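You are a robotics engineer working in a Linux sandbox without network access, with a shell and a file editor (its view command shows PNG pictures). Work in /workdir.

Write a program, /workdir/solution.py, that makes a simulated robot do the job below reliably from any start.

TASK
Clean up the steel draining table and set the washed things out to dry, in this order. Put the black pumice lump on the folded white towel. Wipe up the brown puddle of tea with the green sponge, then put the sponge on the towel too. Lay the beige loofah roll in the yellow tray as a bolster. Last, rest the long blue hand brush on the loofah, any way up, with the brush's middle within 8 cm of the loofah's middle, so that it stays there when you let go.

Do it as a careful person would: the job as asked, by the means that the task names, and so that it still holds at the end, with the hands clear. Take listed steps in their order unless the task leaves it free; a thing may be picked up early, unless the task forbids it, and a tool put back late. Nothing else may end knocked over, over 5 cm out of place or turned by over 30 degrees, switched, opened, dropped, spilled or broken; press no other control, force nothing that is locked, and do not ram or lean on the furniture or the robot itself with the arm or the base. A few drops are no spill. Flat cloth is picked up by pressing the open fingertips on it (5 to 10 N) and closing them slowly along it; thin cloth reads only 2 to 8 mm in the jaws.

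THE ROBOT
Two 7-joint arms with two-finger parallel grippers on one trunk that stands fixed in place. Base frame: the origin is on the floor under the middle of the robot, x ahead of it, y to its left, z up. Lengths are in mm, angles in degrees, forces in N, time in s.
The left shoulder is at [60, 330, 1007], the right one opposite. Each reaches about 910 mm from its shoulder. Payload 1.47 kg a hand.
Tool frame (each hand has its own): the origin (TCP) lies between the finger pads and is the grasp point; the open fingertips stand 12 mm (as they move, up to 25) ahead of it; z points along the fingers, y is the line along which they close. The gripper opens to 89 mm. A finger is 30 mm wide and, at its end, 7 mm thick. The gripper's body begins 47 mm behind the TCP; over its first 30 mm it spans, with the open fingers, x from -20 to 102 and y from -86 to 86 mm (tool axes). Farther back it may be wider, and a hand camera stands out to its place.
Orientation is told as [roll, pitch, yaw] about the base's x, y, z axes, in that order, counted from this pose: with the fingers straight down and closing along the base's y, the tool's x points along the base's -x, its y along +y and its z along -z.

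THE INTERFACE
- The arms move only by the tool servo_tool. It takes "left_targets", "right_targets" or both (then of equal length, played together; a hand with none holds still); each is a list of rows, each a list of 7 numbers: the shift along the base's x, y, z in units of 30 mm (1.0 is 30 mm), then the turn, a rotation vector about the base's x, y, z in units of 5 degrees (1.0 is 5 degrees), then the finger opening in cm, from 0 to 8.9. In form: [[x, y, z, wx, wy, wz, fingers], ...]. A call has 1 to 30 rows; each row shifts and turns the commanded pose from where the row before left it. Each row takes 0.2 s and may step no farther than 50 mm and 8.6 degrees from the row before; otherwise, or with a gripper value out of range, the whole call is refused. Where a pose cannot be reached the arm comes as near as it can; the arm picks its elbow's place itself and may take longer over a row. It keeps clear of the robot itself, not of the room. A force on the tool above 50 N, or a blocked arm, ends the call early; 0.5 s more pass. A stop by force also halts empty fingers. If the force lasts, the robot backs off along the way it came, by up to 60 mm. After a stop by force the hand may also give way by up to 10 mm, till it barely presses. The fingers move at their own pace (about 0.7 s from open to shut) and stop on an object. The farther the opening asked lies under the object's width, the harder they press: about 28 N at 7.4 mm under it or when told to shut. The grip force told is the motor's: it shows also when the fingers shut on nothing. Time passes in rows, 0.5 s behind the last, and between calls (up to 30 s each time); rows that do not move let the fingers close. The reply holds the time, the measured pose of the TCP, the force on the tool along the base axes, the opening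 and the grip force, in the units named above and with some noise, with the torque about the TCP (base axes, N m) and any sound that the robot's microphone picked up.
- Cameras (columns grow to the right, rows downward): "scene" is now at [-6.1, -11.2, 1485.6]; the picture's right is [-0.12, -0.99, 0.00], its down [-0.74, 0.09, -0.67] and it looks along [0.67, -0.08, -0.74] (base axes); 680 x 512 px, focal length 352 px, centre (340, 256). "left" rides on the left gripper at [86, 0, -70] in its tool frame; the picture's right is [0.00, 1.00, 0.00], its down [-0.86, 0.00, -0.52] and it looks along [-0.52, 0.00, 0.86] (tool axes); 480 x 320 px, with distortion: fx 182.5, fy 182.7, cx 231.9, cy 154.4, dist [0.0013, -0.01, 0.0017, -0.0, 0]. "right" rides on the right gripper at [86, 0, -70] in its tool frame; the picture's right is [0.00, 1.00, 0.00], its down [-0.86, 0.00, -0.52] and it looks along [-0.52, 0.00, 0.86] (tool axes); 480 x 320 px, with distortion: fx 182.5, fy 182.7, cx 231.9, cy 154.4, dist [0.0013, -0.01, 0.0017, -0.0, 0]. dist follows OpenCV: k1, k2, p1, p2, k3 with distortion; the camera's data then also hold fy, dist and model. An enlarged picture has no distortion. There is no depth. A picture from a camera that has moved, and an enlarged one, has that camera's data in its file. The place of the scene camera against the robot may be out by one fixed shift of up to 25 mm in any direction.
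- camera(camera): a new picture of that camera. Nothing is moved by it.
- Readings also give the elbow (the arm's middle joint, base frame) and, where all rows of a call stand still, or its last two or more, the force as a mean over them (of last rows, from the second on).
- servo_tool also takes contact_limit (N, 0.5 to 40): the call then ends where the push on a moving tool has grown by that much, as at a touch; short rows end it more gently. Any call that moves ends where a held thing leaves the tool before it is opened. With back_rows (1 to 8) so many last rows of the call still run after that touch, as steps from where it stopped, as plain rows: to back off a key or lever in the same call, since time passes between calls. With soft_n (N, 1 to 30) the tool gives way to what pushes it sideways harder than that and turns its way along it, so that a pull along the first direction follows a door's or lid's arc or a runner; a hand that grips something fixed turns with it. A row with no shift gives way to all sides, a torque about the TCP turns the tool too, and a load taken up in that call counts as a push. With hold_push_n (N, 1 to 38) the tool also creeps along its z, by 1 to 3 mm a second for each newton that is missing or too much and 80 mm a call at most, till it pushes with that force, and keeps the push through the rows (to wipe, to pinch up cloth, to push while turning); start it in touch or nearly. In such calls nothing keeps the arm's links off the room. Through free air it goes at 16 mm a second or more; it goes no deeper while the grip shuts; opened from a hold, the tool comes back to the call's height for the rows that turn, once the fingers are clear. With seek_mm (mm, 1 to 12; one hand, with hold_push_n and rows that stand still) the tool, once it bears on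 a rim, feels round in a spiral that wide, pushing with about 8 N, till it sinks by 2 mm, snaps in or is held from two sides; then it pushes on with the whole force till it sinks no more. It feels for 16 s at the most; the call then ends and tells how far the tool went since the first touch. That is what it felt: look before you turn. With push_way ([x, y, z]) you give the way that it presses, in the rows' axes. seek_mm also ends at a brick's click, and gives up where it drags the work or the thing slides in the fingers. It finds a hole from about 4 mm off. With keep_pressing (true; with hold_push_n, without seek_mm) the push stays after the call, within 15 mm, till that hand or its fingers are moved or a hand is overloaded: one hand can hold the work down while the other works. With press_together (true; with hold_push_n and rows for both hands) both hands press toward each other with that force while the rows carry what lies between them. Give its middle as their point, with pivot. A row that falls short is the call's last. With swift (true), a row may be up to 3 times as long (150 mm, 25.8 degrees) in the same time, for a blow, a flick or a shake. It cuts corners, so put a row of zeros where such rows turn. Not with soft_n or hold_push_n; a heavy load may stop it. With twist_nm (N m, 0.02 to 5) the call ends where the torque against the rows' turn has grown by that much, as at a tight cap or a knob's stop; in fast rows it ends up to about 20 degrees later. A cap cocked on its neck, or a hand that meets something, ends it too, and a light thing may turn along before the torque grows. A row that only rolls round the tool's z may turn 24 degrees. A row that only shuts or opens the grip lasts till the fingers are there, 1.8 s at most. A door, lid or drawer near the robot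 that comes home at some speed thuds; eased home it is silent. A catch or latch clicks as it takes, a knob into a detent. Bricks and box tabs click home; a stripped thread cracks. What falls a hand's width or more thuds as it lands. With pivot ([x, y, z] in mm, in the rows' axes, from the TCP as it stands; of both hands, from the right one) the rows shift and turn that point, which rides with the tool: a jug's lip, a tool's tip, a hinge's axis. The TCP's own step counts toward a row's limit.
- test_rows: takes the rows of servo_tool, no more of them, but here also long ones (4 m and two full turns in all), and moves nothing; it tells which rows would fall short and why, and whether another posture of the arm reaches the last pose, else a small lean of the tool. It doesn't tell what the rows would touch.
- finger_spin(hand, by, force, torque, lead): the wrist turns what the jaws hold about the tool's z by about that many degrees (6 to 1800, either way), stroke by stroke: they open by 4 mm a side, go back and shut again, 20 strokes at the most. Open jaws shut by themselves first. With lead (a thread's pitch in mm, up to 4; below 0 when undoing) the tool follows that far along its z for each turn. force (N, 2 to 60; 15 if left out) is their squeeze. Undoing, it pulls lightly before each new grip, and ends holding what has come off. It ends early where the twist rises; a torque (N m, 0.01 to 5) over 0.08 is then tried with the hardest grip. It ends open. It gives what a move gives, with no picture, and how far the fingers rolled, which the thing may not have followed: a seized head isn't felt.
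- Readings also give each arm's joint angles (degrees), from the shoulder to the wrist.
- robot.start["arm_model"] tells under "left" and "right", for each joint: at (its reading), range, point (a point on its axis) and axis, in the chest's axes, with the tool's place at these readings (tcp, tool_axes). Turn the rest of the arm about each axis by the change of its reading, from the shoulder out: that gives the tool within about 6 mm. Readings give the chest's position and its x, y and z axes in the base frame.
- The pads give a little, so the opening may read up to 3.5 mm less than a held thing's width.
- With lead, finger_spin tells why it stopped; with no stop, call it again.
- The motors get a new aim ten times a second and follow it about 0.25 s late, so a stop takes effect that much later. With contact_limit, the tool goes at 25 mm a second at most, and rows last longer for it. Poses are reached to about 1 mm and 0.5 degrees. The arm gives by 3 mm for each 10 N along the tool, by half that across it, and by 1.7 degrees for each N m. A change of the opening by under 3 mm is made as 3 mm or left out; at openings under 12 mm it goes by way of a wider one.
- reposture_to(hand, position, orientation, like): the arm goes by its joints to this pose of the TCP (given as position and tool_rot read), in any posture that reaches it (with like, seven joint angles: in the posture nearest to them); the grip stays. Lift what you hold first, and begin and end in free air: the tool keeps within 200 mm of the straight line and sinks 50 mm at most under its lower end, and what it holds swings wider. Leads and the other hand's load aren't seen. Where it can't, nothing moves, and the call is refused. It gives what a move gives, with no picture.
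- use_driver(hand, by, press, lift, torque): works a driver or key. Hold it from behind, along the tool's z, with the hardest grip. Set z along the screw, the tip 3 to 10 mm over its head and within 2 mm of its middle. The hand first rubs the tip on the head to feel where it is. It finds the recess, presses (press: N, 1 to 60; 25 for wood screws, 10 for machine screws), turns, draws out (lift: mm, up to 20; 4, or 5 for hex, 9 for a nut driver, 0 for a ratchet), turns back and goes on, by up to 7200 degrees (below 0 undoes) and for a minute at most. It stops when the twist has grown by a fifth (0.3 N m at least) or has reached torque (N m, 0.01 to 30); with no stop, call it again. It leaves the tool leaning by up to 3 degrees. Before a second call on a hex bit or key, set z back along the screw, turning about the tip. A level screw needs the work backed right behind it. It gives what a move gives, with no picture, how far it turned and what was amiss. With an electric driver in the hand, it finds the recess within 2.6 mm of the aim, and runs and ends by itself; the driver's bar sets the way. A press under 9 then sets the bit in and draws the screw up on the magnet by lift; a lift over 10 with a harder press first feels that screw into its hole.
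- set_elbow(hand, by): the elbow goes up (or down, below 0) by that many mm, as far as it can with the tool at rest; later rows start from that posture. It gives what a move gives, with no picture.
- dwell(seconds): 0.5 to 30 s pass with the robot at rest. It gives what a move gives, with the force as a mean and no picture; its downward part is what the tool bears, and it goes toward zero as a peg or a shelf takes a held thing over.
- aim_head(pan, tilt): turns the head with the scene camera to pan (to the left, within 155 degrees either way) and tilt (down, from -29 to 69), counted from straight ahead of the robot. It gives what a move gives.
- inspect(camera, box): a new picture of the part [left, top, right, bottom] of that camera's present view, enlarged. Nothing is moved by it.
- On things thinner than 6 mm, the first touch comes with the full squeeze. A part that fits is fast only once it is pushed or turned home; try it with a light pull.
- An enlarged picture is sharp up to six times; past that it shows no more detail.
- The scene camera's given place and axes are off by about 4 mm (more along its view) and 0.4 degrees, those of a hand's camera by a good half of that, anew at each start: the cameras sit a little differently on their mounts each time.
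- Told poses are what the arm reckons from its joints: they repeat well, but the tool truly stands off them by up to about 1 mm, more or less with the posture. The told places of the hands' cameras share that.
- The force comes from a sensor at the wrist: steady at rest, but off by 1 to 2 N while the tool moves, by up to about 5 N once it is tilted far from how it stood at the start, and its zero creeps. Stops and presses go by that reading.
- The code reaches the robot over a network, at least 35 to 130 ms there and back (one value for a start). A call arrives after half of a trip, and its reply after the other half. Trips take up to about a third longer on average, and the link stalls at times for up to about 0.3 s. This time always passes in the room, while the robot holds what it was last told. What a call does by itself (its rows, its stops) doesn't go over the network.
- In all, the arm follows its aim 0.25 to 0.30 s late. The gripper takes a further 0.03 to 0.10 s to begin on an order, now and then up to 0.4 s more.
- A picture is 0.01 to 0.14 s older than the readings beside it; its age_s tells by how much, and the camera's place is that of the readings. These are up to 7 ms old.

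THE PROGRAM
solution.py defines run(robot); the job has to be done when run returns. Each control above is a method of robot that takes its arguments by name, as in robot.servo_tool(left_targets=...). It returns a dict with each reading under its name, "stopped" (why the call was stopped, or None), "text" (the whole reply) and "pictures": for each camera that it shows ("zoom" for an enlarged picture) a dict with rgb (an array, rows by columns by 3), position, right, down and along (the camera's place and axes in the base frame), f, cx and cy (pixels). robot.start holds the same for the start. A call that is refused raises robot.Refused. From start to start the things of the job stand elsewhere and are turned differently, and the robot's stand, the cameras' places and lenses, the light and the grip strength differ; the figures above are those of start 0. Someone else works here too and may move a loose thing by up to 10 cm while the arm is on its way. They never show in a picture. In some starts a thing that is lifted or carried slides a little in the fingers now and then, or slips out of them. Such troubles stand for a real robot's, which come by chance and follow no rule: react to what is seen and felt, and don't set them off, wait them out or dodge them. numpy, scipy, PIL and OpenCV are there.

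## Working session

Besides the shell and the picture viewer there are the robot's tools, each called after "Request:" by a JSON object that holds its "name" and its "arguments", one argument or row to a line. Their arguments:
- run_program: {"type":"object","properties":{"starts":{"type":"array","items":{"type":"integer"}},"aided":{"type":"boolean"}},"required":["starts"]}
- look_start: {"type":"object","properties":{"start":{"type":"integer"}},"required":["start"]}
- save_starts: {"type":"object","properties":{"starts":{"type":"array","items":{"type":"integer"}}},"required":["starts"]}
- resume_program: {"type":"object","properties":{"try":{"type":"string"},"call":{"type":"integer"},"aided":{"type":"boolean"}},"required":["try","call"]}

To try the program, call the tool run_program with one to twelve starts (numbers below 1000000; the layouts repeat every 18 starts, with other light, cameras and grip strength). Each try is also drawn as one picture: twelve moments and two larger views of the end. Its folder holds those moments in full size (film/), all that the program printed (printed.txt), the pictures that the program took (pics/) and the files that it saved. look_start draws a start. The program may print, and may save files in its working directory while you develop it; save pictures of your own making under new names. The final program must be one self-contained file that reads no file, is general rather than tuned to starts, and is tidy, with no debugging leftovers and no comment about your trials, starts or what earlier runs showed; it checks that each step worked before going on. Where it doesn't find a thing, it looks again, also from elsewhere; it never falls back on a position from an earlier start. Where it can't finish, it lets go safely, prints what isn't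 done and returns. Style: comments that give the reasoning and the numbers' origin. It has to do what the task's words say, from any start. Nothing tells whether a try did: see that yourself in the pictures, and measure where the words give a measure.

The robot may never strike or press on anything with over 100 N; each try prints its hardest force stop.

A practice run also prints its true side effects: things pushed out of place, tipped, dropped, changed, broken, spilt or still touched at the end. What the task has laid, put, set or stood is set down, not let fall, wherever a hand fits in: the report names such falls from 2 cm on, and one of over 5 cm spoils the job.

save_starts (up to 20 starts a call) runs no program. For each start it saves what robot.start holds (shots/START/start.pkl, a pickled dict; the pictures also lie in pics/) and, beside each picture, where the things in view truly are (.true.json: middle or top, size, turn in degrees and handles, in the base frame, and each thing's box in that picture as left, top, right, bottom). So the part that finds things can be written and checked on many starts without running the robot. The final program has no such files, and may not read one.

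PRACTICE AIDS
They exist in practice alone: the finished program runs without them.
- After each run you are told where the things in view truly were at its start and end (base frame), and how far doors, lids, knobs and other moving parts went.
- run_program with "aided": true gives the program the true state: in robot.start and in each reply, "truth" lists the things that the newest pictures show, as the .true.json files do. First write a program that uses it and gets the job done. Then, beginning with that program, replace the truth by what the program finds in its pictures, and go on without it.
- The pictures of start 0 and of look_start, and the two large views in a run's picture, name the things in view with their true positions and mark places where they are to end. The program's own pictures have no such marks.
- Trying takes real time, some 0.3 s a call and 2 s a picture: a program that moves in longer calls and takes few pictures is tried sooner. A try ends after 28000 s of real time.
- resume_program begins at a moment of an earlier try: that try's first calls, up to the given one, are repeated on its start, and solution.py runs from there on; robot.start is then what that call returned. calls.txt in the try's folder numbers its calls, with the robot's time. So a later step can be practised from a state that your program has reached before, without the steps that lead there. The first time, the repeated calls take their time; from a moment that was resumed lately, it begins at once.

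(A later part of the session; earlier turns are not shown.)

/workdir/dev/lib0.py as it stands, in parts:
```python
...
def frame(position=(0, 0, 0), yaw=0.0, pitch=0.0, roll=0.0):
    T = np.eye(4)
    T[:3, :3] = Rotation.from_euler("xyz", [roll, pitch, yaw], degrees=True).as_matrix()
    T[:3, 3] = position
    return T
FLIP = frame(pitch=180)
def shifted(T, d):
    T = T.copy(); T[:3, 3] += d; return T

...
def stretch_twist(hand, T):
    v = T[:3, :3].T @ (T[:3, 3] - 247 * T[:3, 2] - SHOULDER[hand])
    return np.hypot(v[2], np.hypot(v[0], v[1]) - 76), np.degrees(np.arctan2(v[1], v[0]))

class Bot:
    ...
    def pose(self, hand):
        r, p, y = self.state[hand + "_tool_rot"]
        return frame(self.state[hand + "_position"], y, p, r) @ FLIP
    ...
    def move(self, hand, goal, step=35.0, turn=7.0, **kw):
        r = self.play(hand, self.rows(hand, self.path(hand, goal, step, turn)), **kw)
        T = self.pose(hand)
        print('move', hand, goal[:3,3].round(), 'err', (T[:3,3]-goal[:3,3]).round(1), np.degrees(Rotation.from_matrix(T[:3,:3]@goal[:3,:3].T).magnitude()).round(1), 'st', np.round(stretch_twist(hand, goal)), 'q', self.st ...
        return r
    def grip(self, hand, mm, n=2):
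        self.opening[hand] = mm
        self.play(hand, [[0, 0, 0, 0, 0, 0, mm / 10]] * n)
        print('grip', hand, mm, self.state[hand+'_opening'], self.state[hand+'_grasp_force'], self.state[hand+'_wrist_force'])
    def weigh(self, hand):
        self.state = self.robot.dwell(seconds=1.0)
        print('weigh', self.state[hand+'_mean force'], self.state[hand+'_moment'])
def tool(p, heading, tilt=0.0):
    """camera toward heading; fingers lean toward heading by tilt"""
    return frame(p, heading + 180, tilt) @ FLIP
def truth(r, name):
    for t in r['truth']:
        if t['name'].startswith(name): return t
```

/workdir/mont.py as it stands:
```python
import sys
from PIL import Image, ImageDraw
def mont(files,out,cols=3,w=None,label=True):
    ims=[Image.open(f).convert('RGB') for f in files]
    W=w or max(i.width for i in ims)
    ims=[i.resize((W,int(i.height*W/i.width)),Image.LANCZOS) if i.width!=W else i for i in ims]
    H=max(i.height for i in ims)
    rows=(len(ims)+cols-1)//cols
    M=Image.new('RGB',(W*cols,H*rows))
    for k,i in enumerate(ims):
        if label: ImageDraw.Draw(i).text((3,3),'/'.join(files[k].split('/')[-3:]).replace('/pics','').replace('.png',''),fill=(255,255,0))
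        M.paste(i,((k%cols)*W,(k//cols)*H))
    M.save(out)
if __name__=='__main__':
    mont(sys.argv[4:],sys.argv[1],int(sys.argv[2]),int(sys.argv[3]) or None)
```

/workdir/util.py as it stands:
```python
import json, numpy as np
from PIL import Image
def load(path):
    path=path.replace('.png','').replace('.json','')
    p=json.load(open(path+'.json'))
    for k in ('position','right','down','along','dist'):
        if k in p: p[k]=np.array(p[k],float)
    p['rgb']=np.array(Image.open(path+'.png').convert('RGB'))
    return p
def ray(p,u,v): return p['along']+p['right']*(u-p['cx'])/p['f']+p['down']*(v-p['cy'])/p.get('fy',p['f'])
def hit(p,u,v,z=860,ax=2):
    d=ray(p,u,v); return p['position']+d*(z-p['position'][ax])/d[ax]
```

View /workdir/v/a.png

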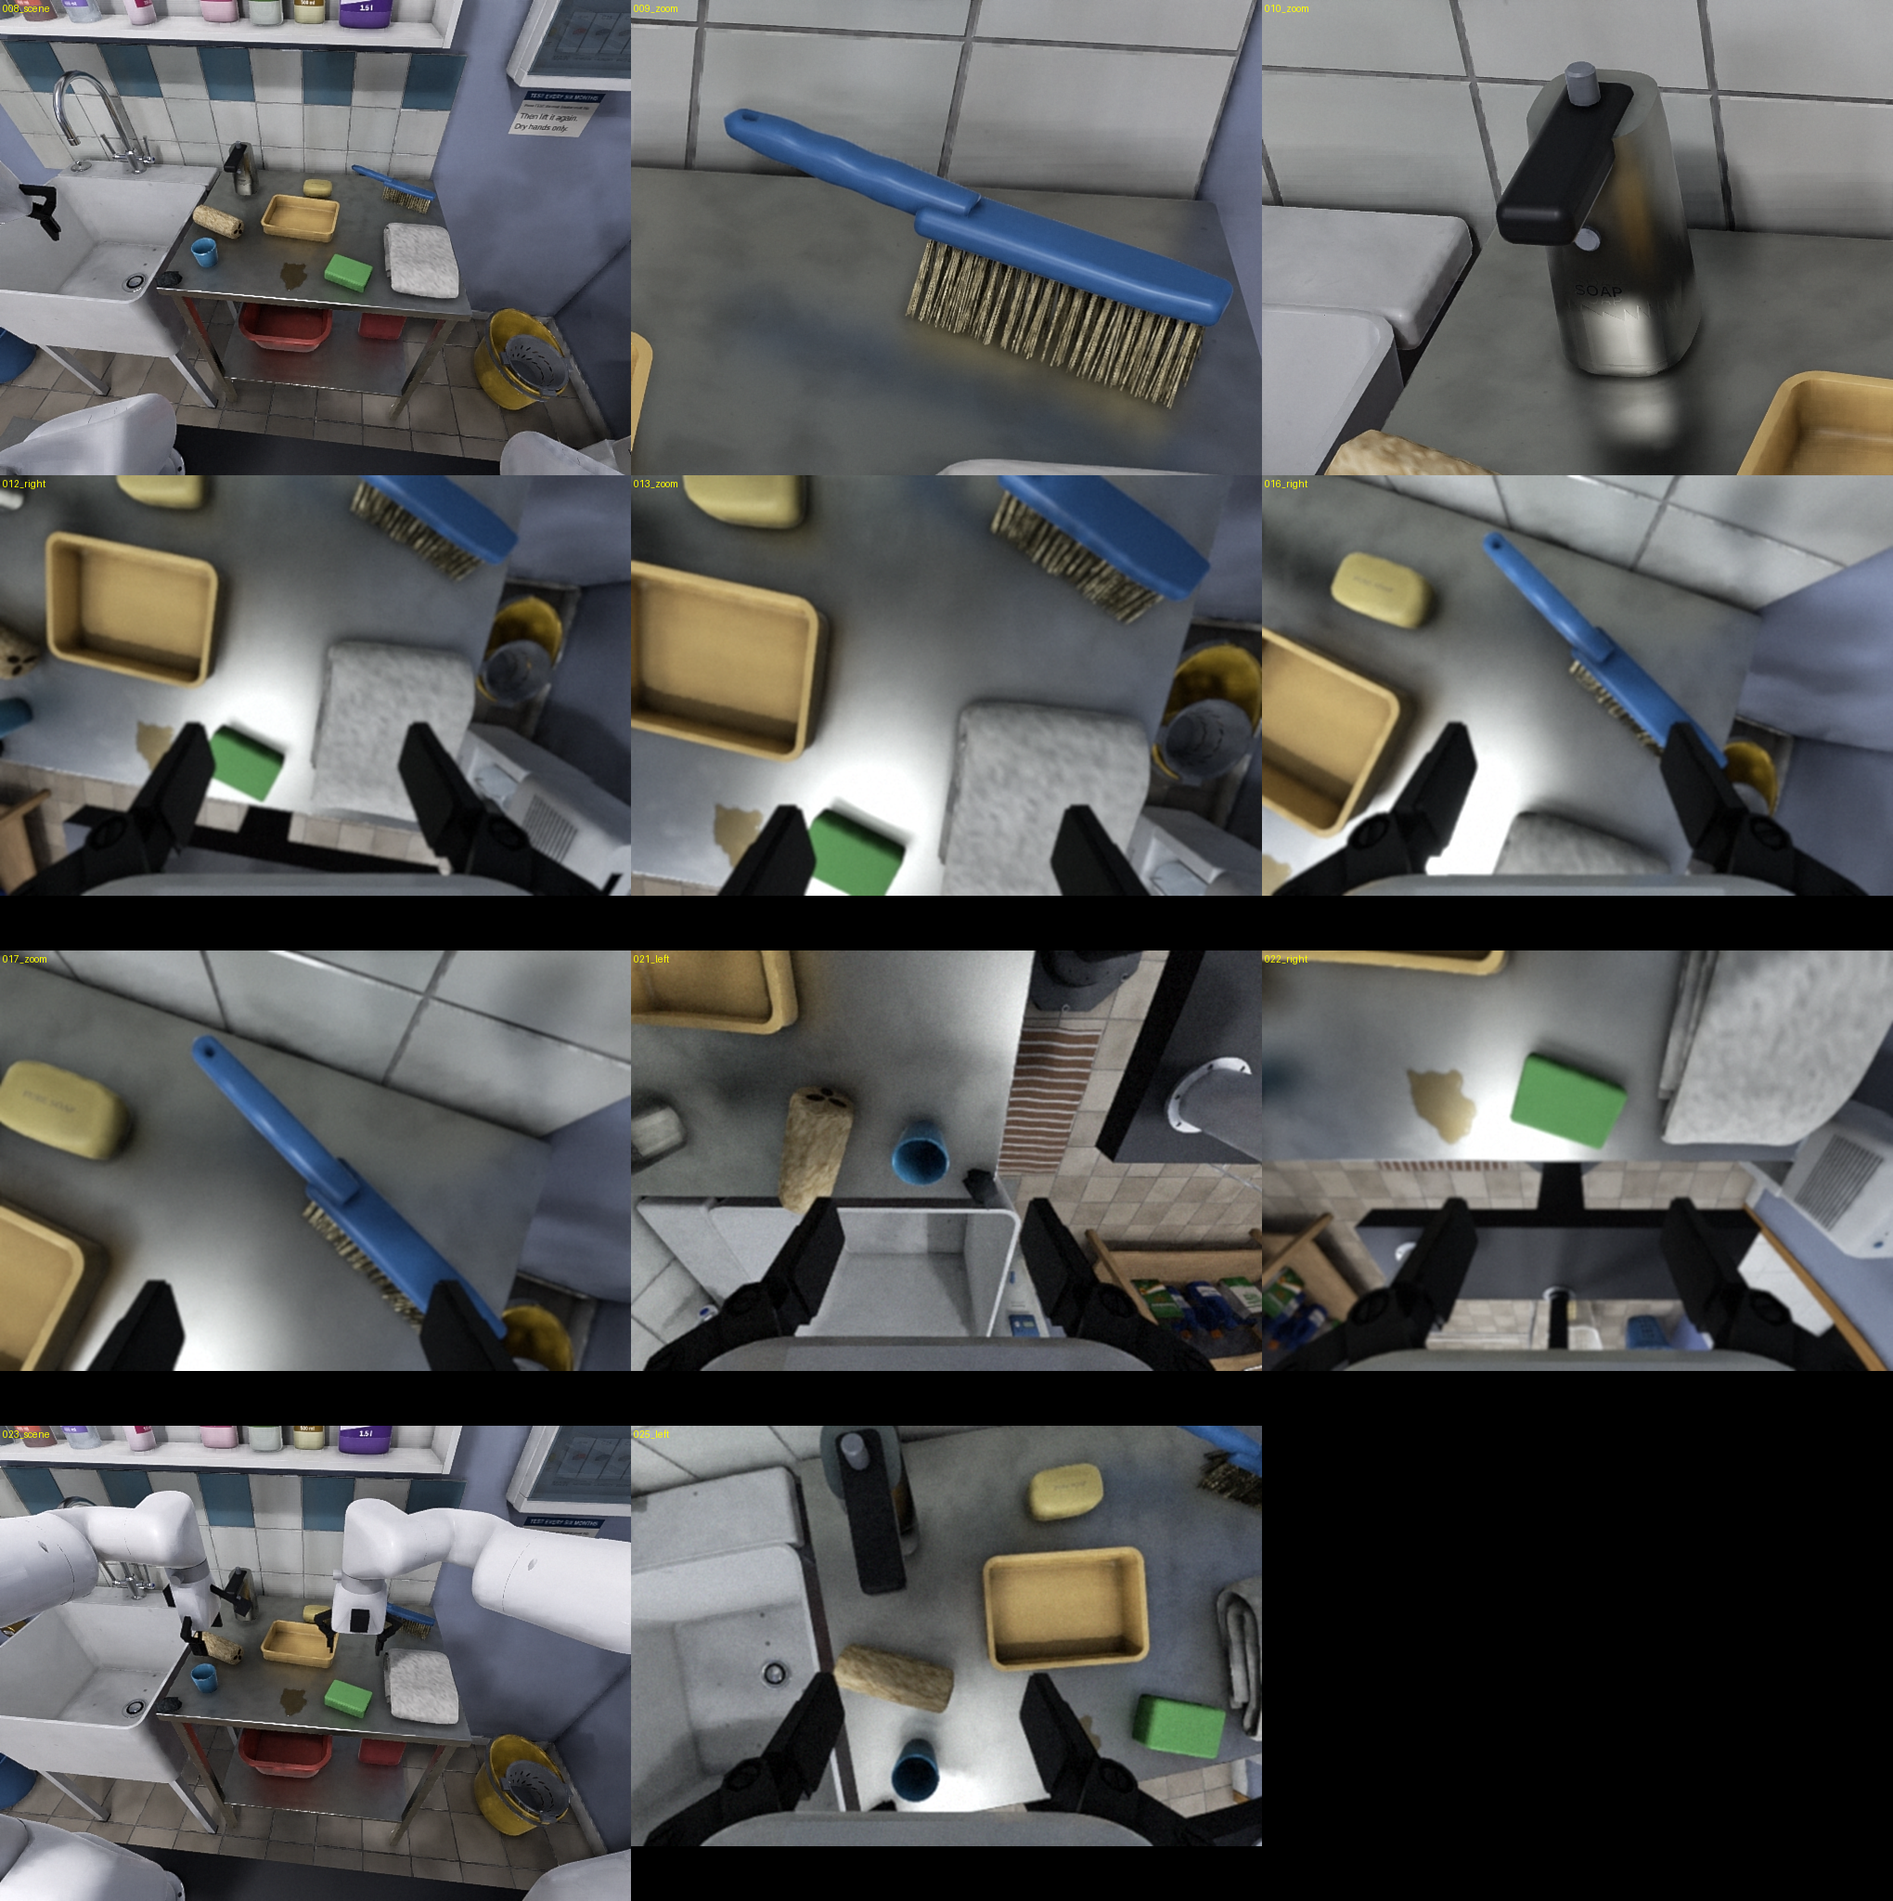

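```bash
cd /workdir; cat > dev/e2.py <<'EOF'
def run(robot):
    b=Bot(robot)
    for pan,tilt in ((-80,35),(-130,35),(70,30),(0,15)):
        robot.aim_head(pan=pan,tilt=tilt); robot.camera(camera='scene')
EOF
cat dev/lib0.py dev/e2.py > solution.py
```

```text
(no output)
```

Request:
{"name": "run_program", "arguments": {
  "starts": [16,7],
  "aided": true
}}

```text
start 16: the program ran to its end; ended at 9 s after 8 calls; force stops 0; side effects: none; picture: runs/004_start16/film.png
truly, at the start (base frame, mm): pumice lump middle [516.0, 121.0, 874.0], turned -173.0 degrees; folded hand towel middle [702.0, -298.0, 887.0], turned -180.0 degrees; sponge middle [550.0, -120.0, 876.0]; loofah middle [762.0, 180.0, 891.0], turned 180.0 degrees; pocket finds tray inside top [721.0, 12.0, 864.0], turned -178.0 degrees; hand brush middle [873.0, -120.0, 899.0], turned 180.0 degrees; dosing cup middle [608.0, 250.0, 888.0], turned 180.0 degrees
truly, at the end (base frame, mm): pumice lump middle [516.0, 121.0, 874.0], turned -173.0 degrees; folded hand towel middle [702.0, -298.0, 887.0], turned -180.0 degrees; sponge middle [550.0, -120.0, 876.0]; loofah middle [762.0, 180.0, 891.0], turned 180.0 degrees; pocket finds tray inside top [721.0, 12.0, 864.0], turned -178.0 degrees; hand brush middle [873.0, -120.0, 899.0], turned 180.0 degrees; dosing cup middle [608.0, 250.0, 888.0], turned 180.0 degrees

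start 7: the program ran to its end; ended at 10 s after 8 calls; force stops 0; side effects: none; picture: runs/004_start7/film.png
truly, at the start (base frame, mm): pumice lump middle [500.0, 266.0, 874.0], turned 157.0 degrees; folded hand towel middle [571.0, -208.0, 887.0], turned -2.0 degrees; sponge middle [550.0, -20.0, 876.0]; loofah middle [690.0, 381.0, 891.0], turned 93.0 degrees; pocket finds tray inside top [729.0, 151.0, 864.0], turned 40.0 degrees; hand brush middle [854.0, -20.0, 899.0], turned 180.0 degrees; dosing cup middle [589.0, 350.0, 888.0], turned 180.0 degrees
truly, at the end (base frame, mm): pumice lump middle [500.0, 266.0, 874.0], turned 157.0 degrees; folded hand towel middle [571.0, -208.0, 887.0], turned -2.0 degrees; sponge middle [550.0, -20.0, 876.0]; loofah middle [690.0, 381.0, 891.0], turned 93.0 degrees; pocket finds tray inside top [729.0, 151.0, 864.0], turned 40.0 degrees; hand brush middle [854.0, -20.0, 899.0], turned 180.0 degrees; dosing cup middle [589.0, 350.0, 888.0], turned 180.0 degrees
```

```bash
cd /workdir; python3 mont.py v/a.png 3 680 $(ls runs/004_start16/pics/*.png | tail -4 | head -3) $(ls runs/004_start7/pics/*.png | tail -4 | head -3); ls runs/004_start16/pics/*.png
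```

```text
runs/004_start16/pics/000_left.png
runs/004_start16/pics/000_right.png
runs/004_start16/pics/000_scene.png
runs/004_start16/pics/002_scene.png
runs/004_start16/pics/004_scene.png
runs/004_start16/pics/006_scene.png
runs/004_start16/pics/008_scene.png
```

View /workdir/v/a.png

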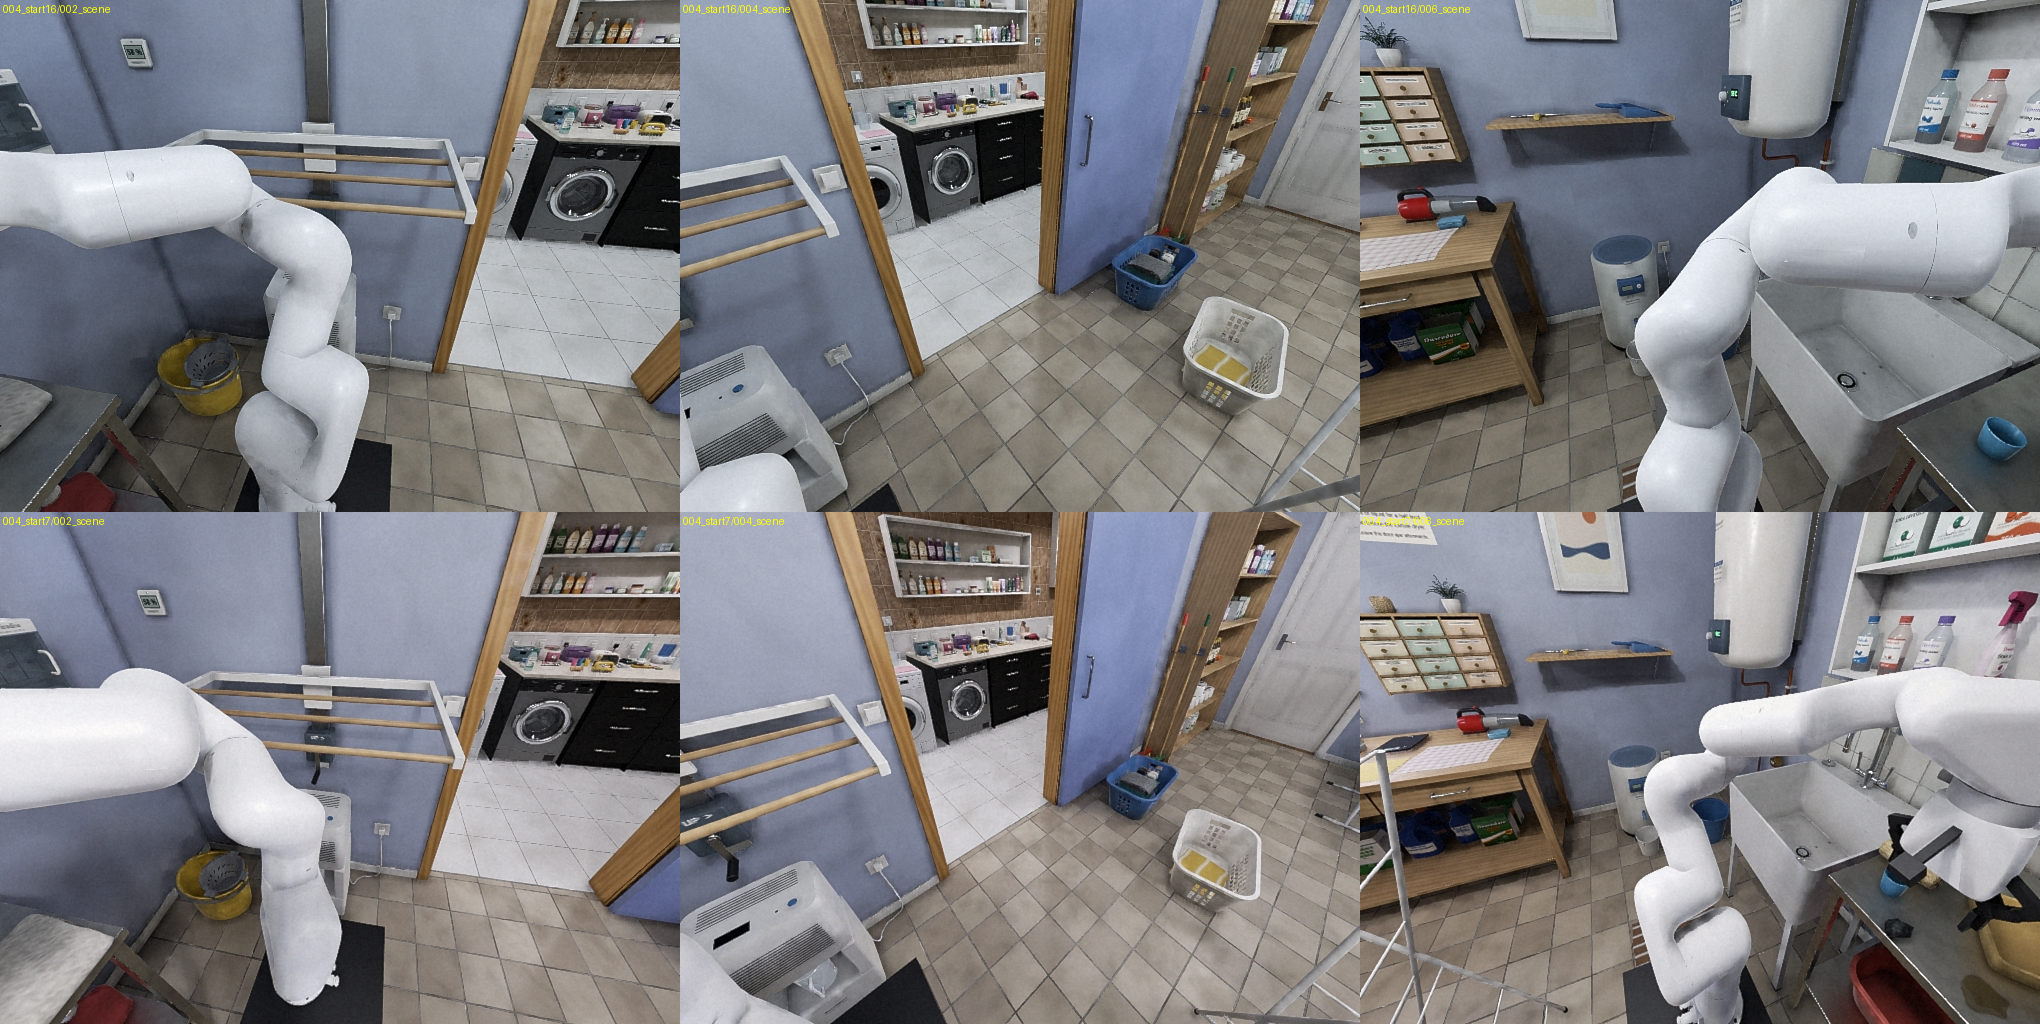

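```bash
cd /workdir; python3 -c "
from util import *
np.set_printoptions(precision=0,suppress=True)
def tri(obs):
    A=np.zeros((3,3));b=np.zeros(3)
    for f,u,v,sh in obs:
        p=load(f); d=ray(p,u,v); d/=np.linalg.norm(d); M=np.eye(3)-np.outer(d,d); A+=M; b+=M@(p['position']-np.array(sh))
    return np.linalg.solve(A,b)
a='runs/004_start16/pics/002_scene';b='runs/004_start7/pics/002_scene';c='runs/004_start16/pics/004_scene';d='runs/004_start7/pics/004_scene'
z=(0,0,0);s=(0,100,0)
print(tri([(a,470,218,z),(b,457,253,s),(c,153,233,z),(d,205,258,s)]))
print(tri([(a,447,140,z),(b,432,173,s)]))
print('wall floor',hit(load(a),380,365,0),hit(load(a),190,330,0),hit(load(b),380,355,0))
y=hit(load(a),380,365,0)[1]
for uv in ((447,140),(205,133)): print(hit(load(a),*uv,y,1))
zz=hit(load(a),447,140,y,1)[2]
for uv in ((470,218),(300,203)): print(hit(load(a),*uv,zz-20))
print(hit(load(b),457,253,zz-20))
"

```

```text
[-229. -647. 1232.]
[-184. -818. 1327.]
wall floor [ -112. -1227.     0.] [ 1070. -1278.     0.] [ -162. -1168.     0.]
[ -244. -1227.  1223.]
[  622. -1227.  1208.]
[-244. -717. 1203.]
[ 115. -724. 1203.]
[-245. -592. 1203.]
```

```bash
cd /workdir; cat >> util.py <<'EOF'
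import cv2
def proj(p,X):
    d=np.asarray(X,float)-p['position']; z=d@p['along']
    return np.stack([p['cx']+p['f']*(d@p['right'])/z, p['cy']+p.get('fy',p['f'])*(d@p['down'])/z],-1)
def rect(p,z=860,x=(1150,0),y=(650,-1000),s=3.0):
    xs=np.arange(x[0],x[1],-s); ys=np.arange(y[0],y[1],-s)
    X,Y=np.meshgrid(xs,ys,indexing='ij'); uv=proj(p,np.stack([X,Y,np.full_like(X,z)],-1)).astype(np.float32)
    return cv2.remap(p['rgb'],uv[...,0]-.5,uv[...,1]-.5,cv2.INTER_LINEAR)
EOF
python3 -c "
from util import *
ims=[rect(load(f'shots/{i}/pics/000_scene')) for i in (0,1,2,4,6,7,10,11,16)]
Image.fromarray(np.vstack([np.hstack(ims[i:i+3]) for i in (0,3,6)])).save('v/a.png')
# brush profile: rectify on the vertical mid plane
p=load('runs/003_start1/pics/009_zoom')
a=np.radians(-116); ex=np.array([np.cos(a),np.sin(a),0]); ey=np.array([-ex[1],ex[0],0])
out=[]
for off in (-18,0):
    S,Z=np.meshgrid(np.arange(-170,170,.25),np.arange(110,-20,-.25))
    P=np.array([852,-144,860])+S[...,None]*ex+Z[...,None]*np.array([0,0,1])+off*ey
    uv=proj(p,P).astype(np.float32); im=cv2.remap(p['rgb'],uv[...,0]-.5,uv[...,1]-.5,cv2.INTER_LINEAR)
    for s in range(-160,170,20): cv2.line(im,((s+170)*4,0),((s+170)*4,520),(255,255,0),1); cv2.putText(im,str(s),((s+170)*4,12),0,.4,(255,0,0))
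    for z in range(0,110,20): cv2.line(im,(0,(110-z)*4),(1360,(110-z)*4),(255,255,0),1); cv2.putText(im,str(z),(0,(110-z)*4),0,.4,(255,0,0))
    out.append(im)
Image.fromarray(np.vstack(out)).save('v/b.png')
"

```

```text
(no output)
```

View /workdir/v/a.png

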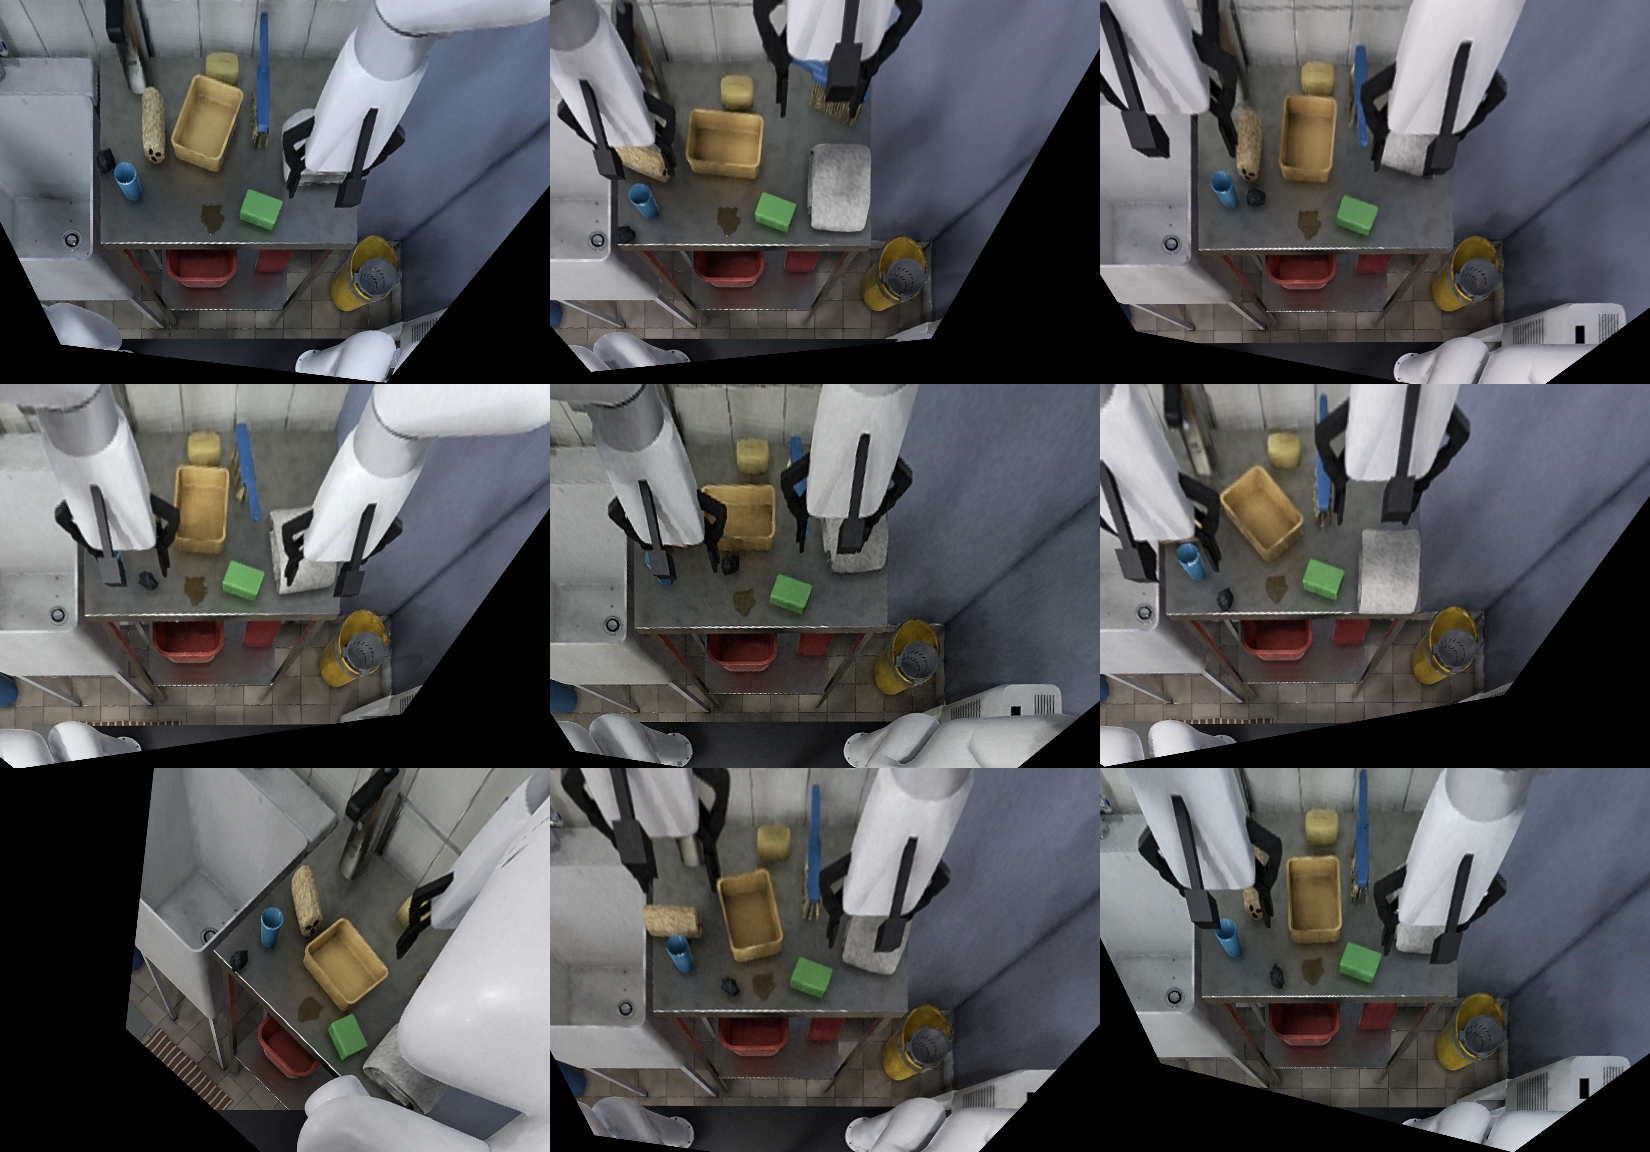

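View /workdir/v/b.png

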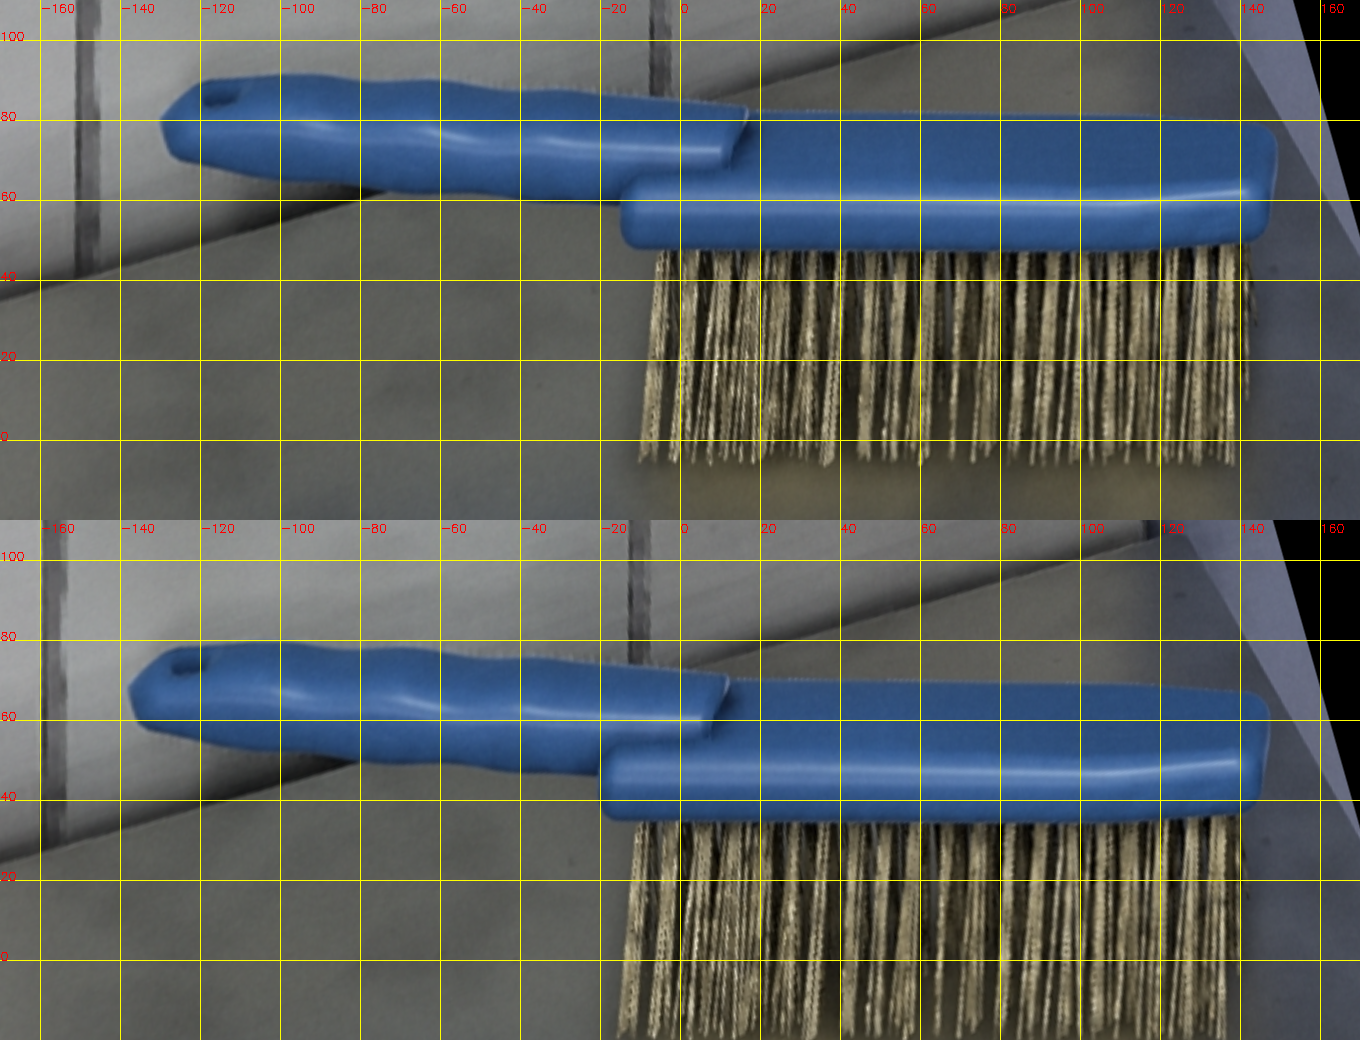

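```bash
cd /workdir; cat > dev/e3.py <<'EOF'
def obj(t,z=None):
    c=list(t.get('centre',t.get('top')))
    if z is not None: c[2]=z
    return frame(c,t['yaw'])
def best(hand,cands):
    return min(cands,key=lambda T:abs(stretch_twist(hand,T)[1]))
def run(robot):
    b=Bot(robot); s=robot.start
    L=obj(truth(s,'loofah')); TR=obj(truth(s,'pocket finds tray inside'),860); B=obj(truth(s,'hand brush'),860)
    b.move('right', tool((330,-380,1080),-10))
    G=frame()@FLIP
    P=best('left',[L@frame((0,0,8),y)@FLIP for y in (0,180)])
    b.move('left',shifted(P,(-40,0,150))); robot.camera(camera='left')
    b.move('left',shifted(P,(0,0,70))); robot.camera(camera='left'); b.weigh('left')
    b.move('left',P,contact_limit=6); 
    b.grip('left',56); b.grip('left',52); robot.camera(camera='left')
    b.move('left',shifted(P,(0,0,80))); b.weigh('left'); print(truth(robot.camera(camera='left'),'loofah'))
    Q=best('left',[TR@frame((0,0,34.5+8),y)@FLIP for y in (0,180)])
    b.move('left',shifted(Q,(0,0,80))); robot.camera(camera='left')
    b.move('left',shifted(Q,(0,0,15)))
    b.move('left',shifted(Q,(0,0,-5)),step=2,contact_limit=2)
    b.grip('left',75)
    b.move('left',shifted(Q,(0,0,90))); print(truth(robot.camera(camera='left'),'loofah'))
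    b.move('left',tool((330,400,1080),10))
    G=frame((30,0,58),0,15)@FLIP
    # tool x toward the handle, fingers leaning to the handle
    P=B@G
    b.grip('right',70)
    b.move('right',shifted(P,(0,0,100))); robot.camera(camera='right'); b.weigh('right')
    b.move('right',shifted(P,(0,0,40)))
    b.move('right',P,contact_limit=6)
    b.grip('right',20); robot.camera(camera='right')
    b.move('right',shifted(P,(0,0,90))); b.weigh('right'); print(truth(robot.camera(camera='right'),'hand brush'))
    r=robot.camera(camera='scene'); L=obj(truth(r,'loofah'))
    th=21.3
    cands=[]
    for y in (90,-90):
        cands.append(frame(L[:3,3],truth(r,'loofah')['yaw']+y,th)@frame((-10,0,30.5))@G)
    Q=min(cands,key=lambda T:stretch_twist('right',T)[0])
    b.move('right',shifted(Q,(0,0,60))); print(truth(robot.camera(camera='right'),'hand brush'))
    b.move('right',shifted(Q,(0,0,12))); b.weigh('right')
    b.move('right',shifted(Q,(0,0,-6)),step=1.5,contact_limit=2); b.weigh('right')
    r=robot.camera(camera='right'); print(truth(r,'hand brush'),truth(r,'loofah'))
    b.grip('right',70)
    r=robot.camera(camera='right'); print(truth(r,'hand brush'),truth(r,'loofah'))
    b.move('right',b.pose('right')@frame((0,0,-80)))
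    b.move('right', tool((330,-380,1080),-10))
    for k in range(2):
        r=robot.inspect(camera='scene',box=[220,140,400,290]); print(truth(r,'hand brush'),truth(r,'loofah'))
        robot.dwell(seconds=20)
EOF
cat dev/lib0.py dev/e3.py > solution.py
```

```text
(no output)
```

Request:
{"name": "run_program", "arguments": {
  "starts": [13],
  "aided": true
}}

```text
start 13: the program ran to its end; ended at 141 s after 55 calls; force stops 0; side effects: none; picture: runs/005_start13/film.png
truly, at the start (base frame, mm): pumice lump middle [444.0, 289.0, 874.0], turned -61.0 degrees; folded hand towel middle [570.0, -250.0, 887.0], turned 180.0 degrees; sponge middle [500.0, -70.0, 876.0]; loofah middle [664.0, 321.0, 891.0], turned 77.0 degrees; pocket finds tray inside top [660.0, 80.0, 864.0], turned -90.0 degrees; hand brush middle [781.0, -70.0, 899.0], turned 180.0 degrees; dosing cup middle [516.0, 300.0, 888.0], turned 180.0 degrees; pocket finds tray middle [660.0, 80.0, 880.0], turned -90.0 degrees
truly, at the end (base frame, mm): pumice lump middle [444.0, 289.0, 874.0], turned -61.0 degrees; folded hand towel middle [570.0, -250.0, 887.0], turned 180.0 degrees; sponge middle [500.0, -70.0, 876.0]; loofah middle [698.0, 387.0, 891.0], turned 84.0 degrees; pocket finds tray inside top [660.0, 80.0, 864.0], turned -90.0 degrees; hand brush middle [703.0, 265.0, 878.0], turned 147.0 degrees; dosing cup middle [516.0, 300.0, 888.0], turned 180.0 degrees
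truly, parts that move: sensor soap dispenser power button slides from 0 (shut) to 3 (open) mm: -0 at the start, -0 to -0 on the way, -0 at the end; sensor soap dispenser pump rod slides from 0 (shut) to 13 (open) mm: -0 at the start, -0 to -0 on the way, -0 at the end; tap spout turns from 0 (shut) to 60 (open) degrees: 0 at the start, 0 to 0 on the way, 0 at the end; cold tap turns from 0 (shut) to 85 (open) degrees: -0 at the start, -0 to -0 on the way, -0 at the end
rush', 'centre': [779.0, -71.0, 990.0], 'size': [284.0, 36.0, 78.0], 'yaw': 180.0, 'tilt': 0, 'foot_top_z': [950.0, 1029.0], 'handles': [[864.0, -71.0, 1014.0]]}
move right [ 615.  332. 1026.] err [  86.  -259.8  -13. ] 15.9 st [761. -67.] q [36.8, 61.1, 0.6, 22.1, -16.3, 80.6, 42.1] F [-1.4, 0.9, -2.3] open 35.6 28.9
{'name': 'hand brush', 'centre': [732.0, 69.0, 1000.0], 'size': [284.0, 36.0, 78.0], 'yaw': 175.0, 'tilt': 8, 'foot_top_z': [942.0, 1058.0], 'handles': [[812.0, 62.0, 1035.0]]}
move right [615. 332. 978.] err [  77.7 -242.    31.4] 15.0 st [750. -69.] q [40.5, 59.6, -8.0, 26.0, -9.6, 77.7, 43.1] F [-1.4, 0.4, -2.7] open 35.6 27.9
weigh [-1.44, 0.38, -2.0] [-0.06, -0.2, -0.01]
move right [615. 332. 960.] err [  32.9 -155.1   20.9] 8.5 st [746. -70.] q [52.0, 66.9, -24.9, 20.9, -0.4, 75.1, 53.6] F [-1.5, 0.6, -2.0] open 35.6 27.8
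weigh [-1.61, 0.55, -2.07] [-0.04, -0.21, -0.01]
{'name': 'hand brush', 'centre': [680.0, 172.0, 971.0], 'size': [284.0, 36.0, 78.0], 'yaw': 172.0, 'tilt': 15, 'foot_top_z': [896.0, 1045.0], 'handles': [[755.0, 161.0, 1016.0]]} {'name': 'loofah', 'centre': [664.0, 321.0, 891.0], 'size': [151.0, 61.0, 61.0], 'yaw': 77.0, 'tilt': 0, 'foot_top_z': [860.0, 921.0]}
grip right 70 70.0 0.2 [-1.8, 0.6, 0.5]
{'name': 'hand brush', 'centre': [703.0, 265.0, 878.0], 'size': [284.0, 36.0, 78.0], 'yaw': 147.0, 'tilt': 90, 'foot_top_z': [860.0, 896.0], 'handles': [[787.0, 239.0, 878.0]]} {'name': 'loofah', 'centre': [700.0, 387.0, 891.0], 'size': [151.0, 61.0, 61.0], 'yaw': 84.0, 'tilt': 22, 'foot_top_z': [851.0, 931.0]}
move right [ 608.  182. 1051.] err [-0.2 -0.3  0. ] 0.0 st [649. -53.] q [55.4, 59.8, -24.3, 22.1, -2.4, 81.6, 54.0] F [-1.7, 0.7, 0.2] open 70.0 0.1
move right [ 330. -380. 1080.] err [ 0.6 -0.7 -0.7] 0.2 st [377.   0.] q [48.5, -54.1, -34.2, 130.6, -27.2, 97.1, 32.9] F [-0.2, -0.2, 0.0] open 70.0 0.1
{'name': 'hand brush', 'centre': [703.0, 265.0, 878.0], 'size': [284.0, 36.0, 78.0], 'yaw': 147.0, 'tilt': 90, 'foot_top_z': [860.0, 896.0], 'handles': [[787.0, 239.0, 878.0]]} {'name': 'loofah', 'centre': [698.0, 387.0, 891.0], 'size': [151.0, 61.0, 61.0], 'yaw': 84.0, 'tilt': 18, 'foot_top_z': [852.0, 930.0]}
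{'name': 'hand brush', 'centre': [703.0, 265.0, 878.0], 'size': [284.0, 36.0, 78.0], 'yaw': 147.0, 'tilt': 90, 'foot_top_z': [860.0, 896.0], 'handles': [[787.0, 239.0, 878.0]]} {'name': 'loofah', 'centre': [698.0, 387.0, 891.0], 'size': [151.0, 61.0, 61.0], 'yaw': 84.0, 'tilt': 18, 'foot_top_z': [852.0, 930.0]}
```

```bash
cd /workdir; head -28 runs/005_start13/printed.txt | cut -c1-260
```

```text
move right [ 330. -380. 1080.] err [ 0.5  0.  -1.7] 0.4 st [377.   0.] q [-1.1, -39.9, -6.3, 132.6, -3.9, 87.3, 4.0] F [0.1, 0.2, 0.2] open 88.8 0.1
move left [ 624.  321. 1049.] err [1.1 0.5 0.5] 0.2 st [567.  78.] q [18.0, 18.5, -21.6, 81.0, 6.9, 81.5, 73.5] F [-0.1, -0.1, -0.3] open 88.8 0.0
move left [664. 321. 969.] err [ 0.5 -0.2  4.1] 0.7 st [568.  78.] q [18.5, 27.8, -23.6, 81.2, 11.4, 72.7, 71.1] F [-2.5, 0.7, 4.9] open 88.8 0.0
weigh [-1.83, 0.46, 4.42] [-0.12, -0.39, 0.0]
  STOP stopped in row 2 (left hand): the force on the tool changed by as much as was asked; the commanded pose now lies on the row's line, as far along as the tool got
move left [664. 321. 899.] err [ 0.9  0.  72.8] 0.9 st [546.  78.] q [18.6, 27.7, -23.5, 81.5, 11.1, 72.3, 71.1] F [-0.7, 0.0, 0.6] open 88.8 0.1
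grip left 56 56.0 0.1 [0.0, 0.1, 0.0]
grip left 52 52.0 0.2 [-0.2, 0.2, 0.1]
move left [664. 321. 979.] err [-0.5 -0.1  0.1] 0.4 st [572.  78.] q [18.3, 28.3, -23.6, 79.2, 11.2, 75.1, 71.6] F [0.1, 0.2, 0.2] open 52.0 0.2
weigh [-0.21, 0.11, -0.03] [-0.04, -0.01, -0.01]
{'name': 'loofah', 'centre': [664.0, 321.0, 891.0], 'size': [151.0, 61.0, 61.0], 'yaw': 77.0, 'tilt': 0, 'foot_top_z': [860.0, 921.0]}
move left [660.  80. 982.] err [ 1.1  1.1 -1. ] 0.3 st [616. -67.] q [17.4, 39.3, 9.0, 59.3, -5.9, 82.0, -65.0] F [0.0, 0.2, 0.2] open 52.0 0.0
move left [660.  80. 918.] err [ 0.   0.1 -0.6] 0.4 st [595. -67.] q [16.6, 39.4, 9.2, 69.7, -5.8, 71.5, -64.5] F [-0.1, -0.1, 0.0] open 52.0 0.0
move left [660.  80. 898.] err [0.6 0.3 0.6] 0.4 st [590. -67.] q [16.8, 39.9, 8.9, 72.1, -6.5, 68.4, -64.0] F [-0.1, 0.1, 0.1] open 52.0 0.0
grip left 75 74.8 0.0 [-0.2, 0.3, 0.2]
move left [660.  80. 992.] err [-0.3 -0.2 -0.4] 0.3 st [619. -67.] q [17.2, 39.1, 9.6, 57.9, -5.7, 83.4, -64.7] F [-0.3, 0.2, -0.1] open 74.8 0.0
{'name': 'loofah', 'centre': [664.0, 321.0, 891.0], 'size': [151.0, 61.0, 61.0], 'yaw': 77.0, 'tilt': 0, 'foot_top_z': [860.0, 921.0]}
move left [ 330.  400. 1080.] err [-0.7 -0.5  0.1] 0.3 st [379.  -5.] q [-4.7, -39.5, -6.5, 132.1, -4.3, 87.1, 0.8] F [-0.1, 0.3, -0.1] open 74.8 0.0
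grip right 70 70.0 0.0 [-0.2, 0.0, 0.1]
move right [ 751.  -70. 1018.] err [-1.4  0.4 -0.7] 0.4 st [648. -21.] q [20.1, 54.3, 7.7, 31.6, -12.2, 80.7, 24.1] F [-1.0, 0.2, 0.2] open 70.0 0.1
weigh [-0.96, 0.18, 0.29] [-0.03, -0.11, -0.01]
move right [751. -70. 958.] err [0.1 0.  0.6] 0.6 st [629. -22.] q [18.5, 48.4, 7.6, 51.9, -12.7, 66.1, 27.1] F [-0.8, 0.0, 0.3] open 70.0 0.0
move right [751. -70. 918.] err [ 1.   0.1 -1. ] 0.4 st [619. -22.] q [18.3, 49.6, 7.3, 56.5, -13.2, 61.1, 27.4] F [-0.8, 0.2, 0.4] open 70.0 0.1
grip right 20 35.6 28.1 [-0.8, 0.5, 0.3]
move right [ 751.  -70. 1008.] err [-0.7  0.  -0.1] 0.2 st [644. -21.] q [19.7, 52.1, 7.3, 37.3, -11.8, 77.2, 24.6] F [-1.0, 0.2, -1.9] open 35.6 27.7
weigh [-0.94, 0.18, -2.11] [-0.03, -0.13, 0.01]
{'name': 'hand brush', 'centre': [779.0, -71.0, 990.0], 'size': [284.0, 36.0, 78.0], 'yaw': 180.0, 'tilt': 0, 'foot_top_z': [950.0, 1029.0], 'handles': [[864.0, -71.0, 1014.0]]}
move right [ 615.  332. 1026.] err [  86.  -259.8  -13. ] 15.9 st [761. -67.] q [36.8, 61.1, 0.6, 22.1, -16.3, 80.6, 42.1] F [-1.4, 0.9, -2.3] open 35.6 28.9
```

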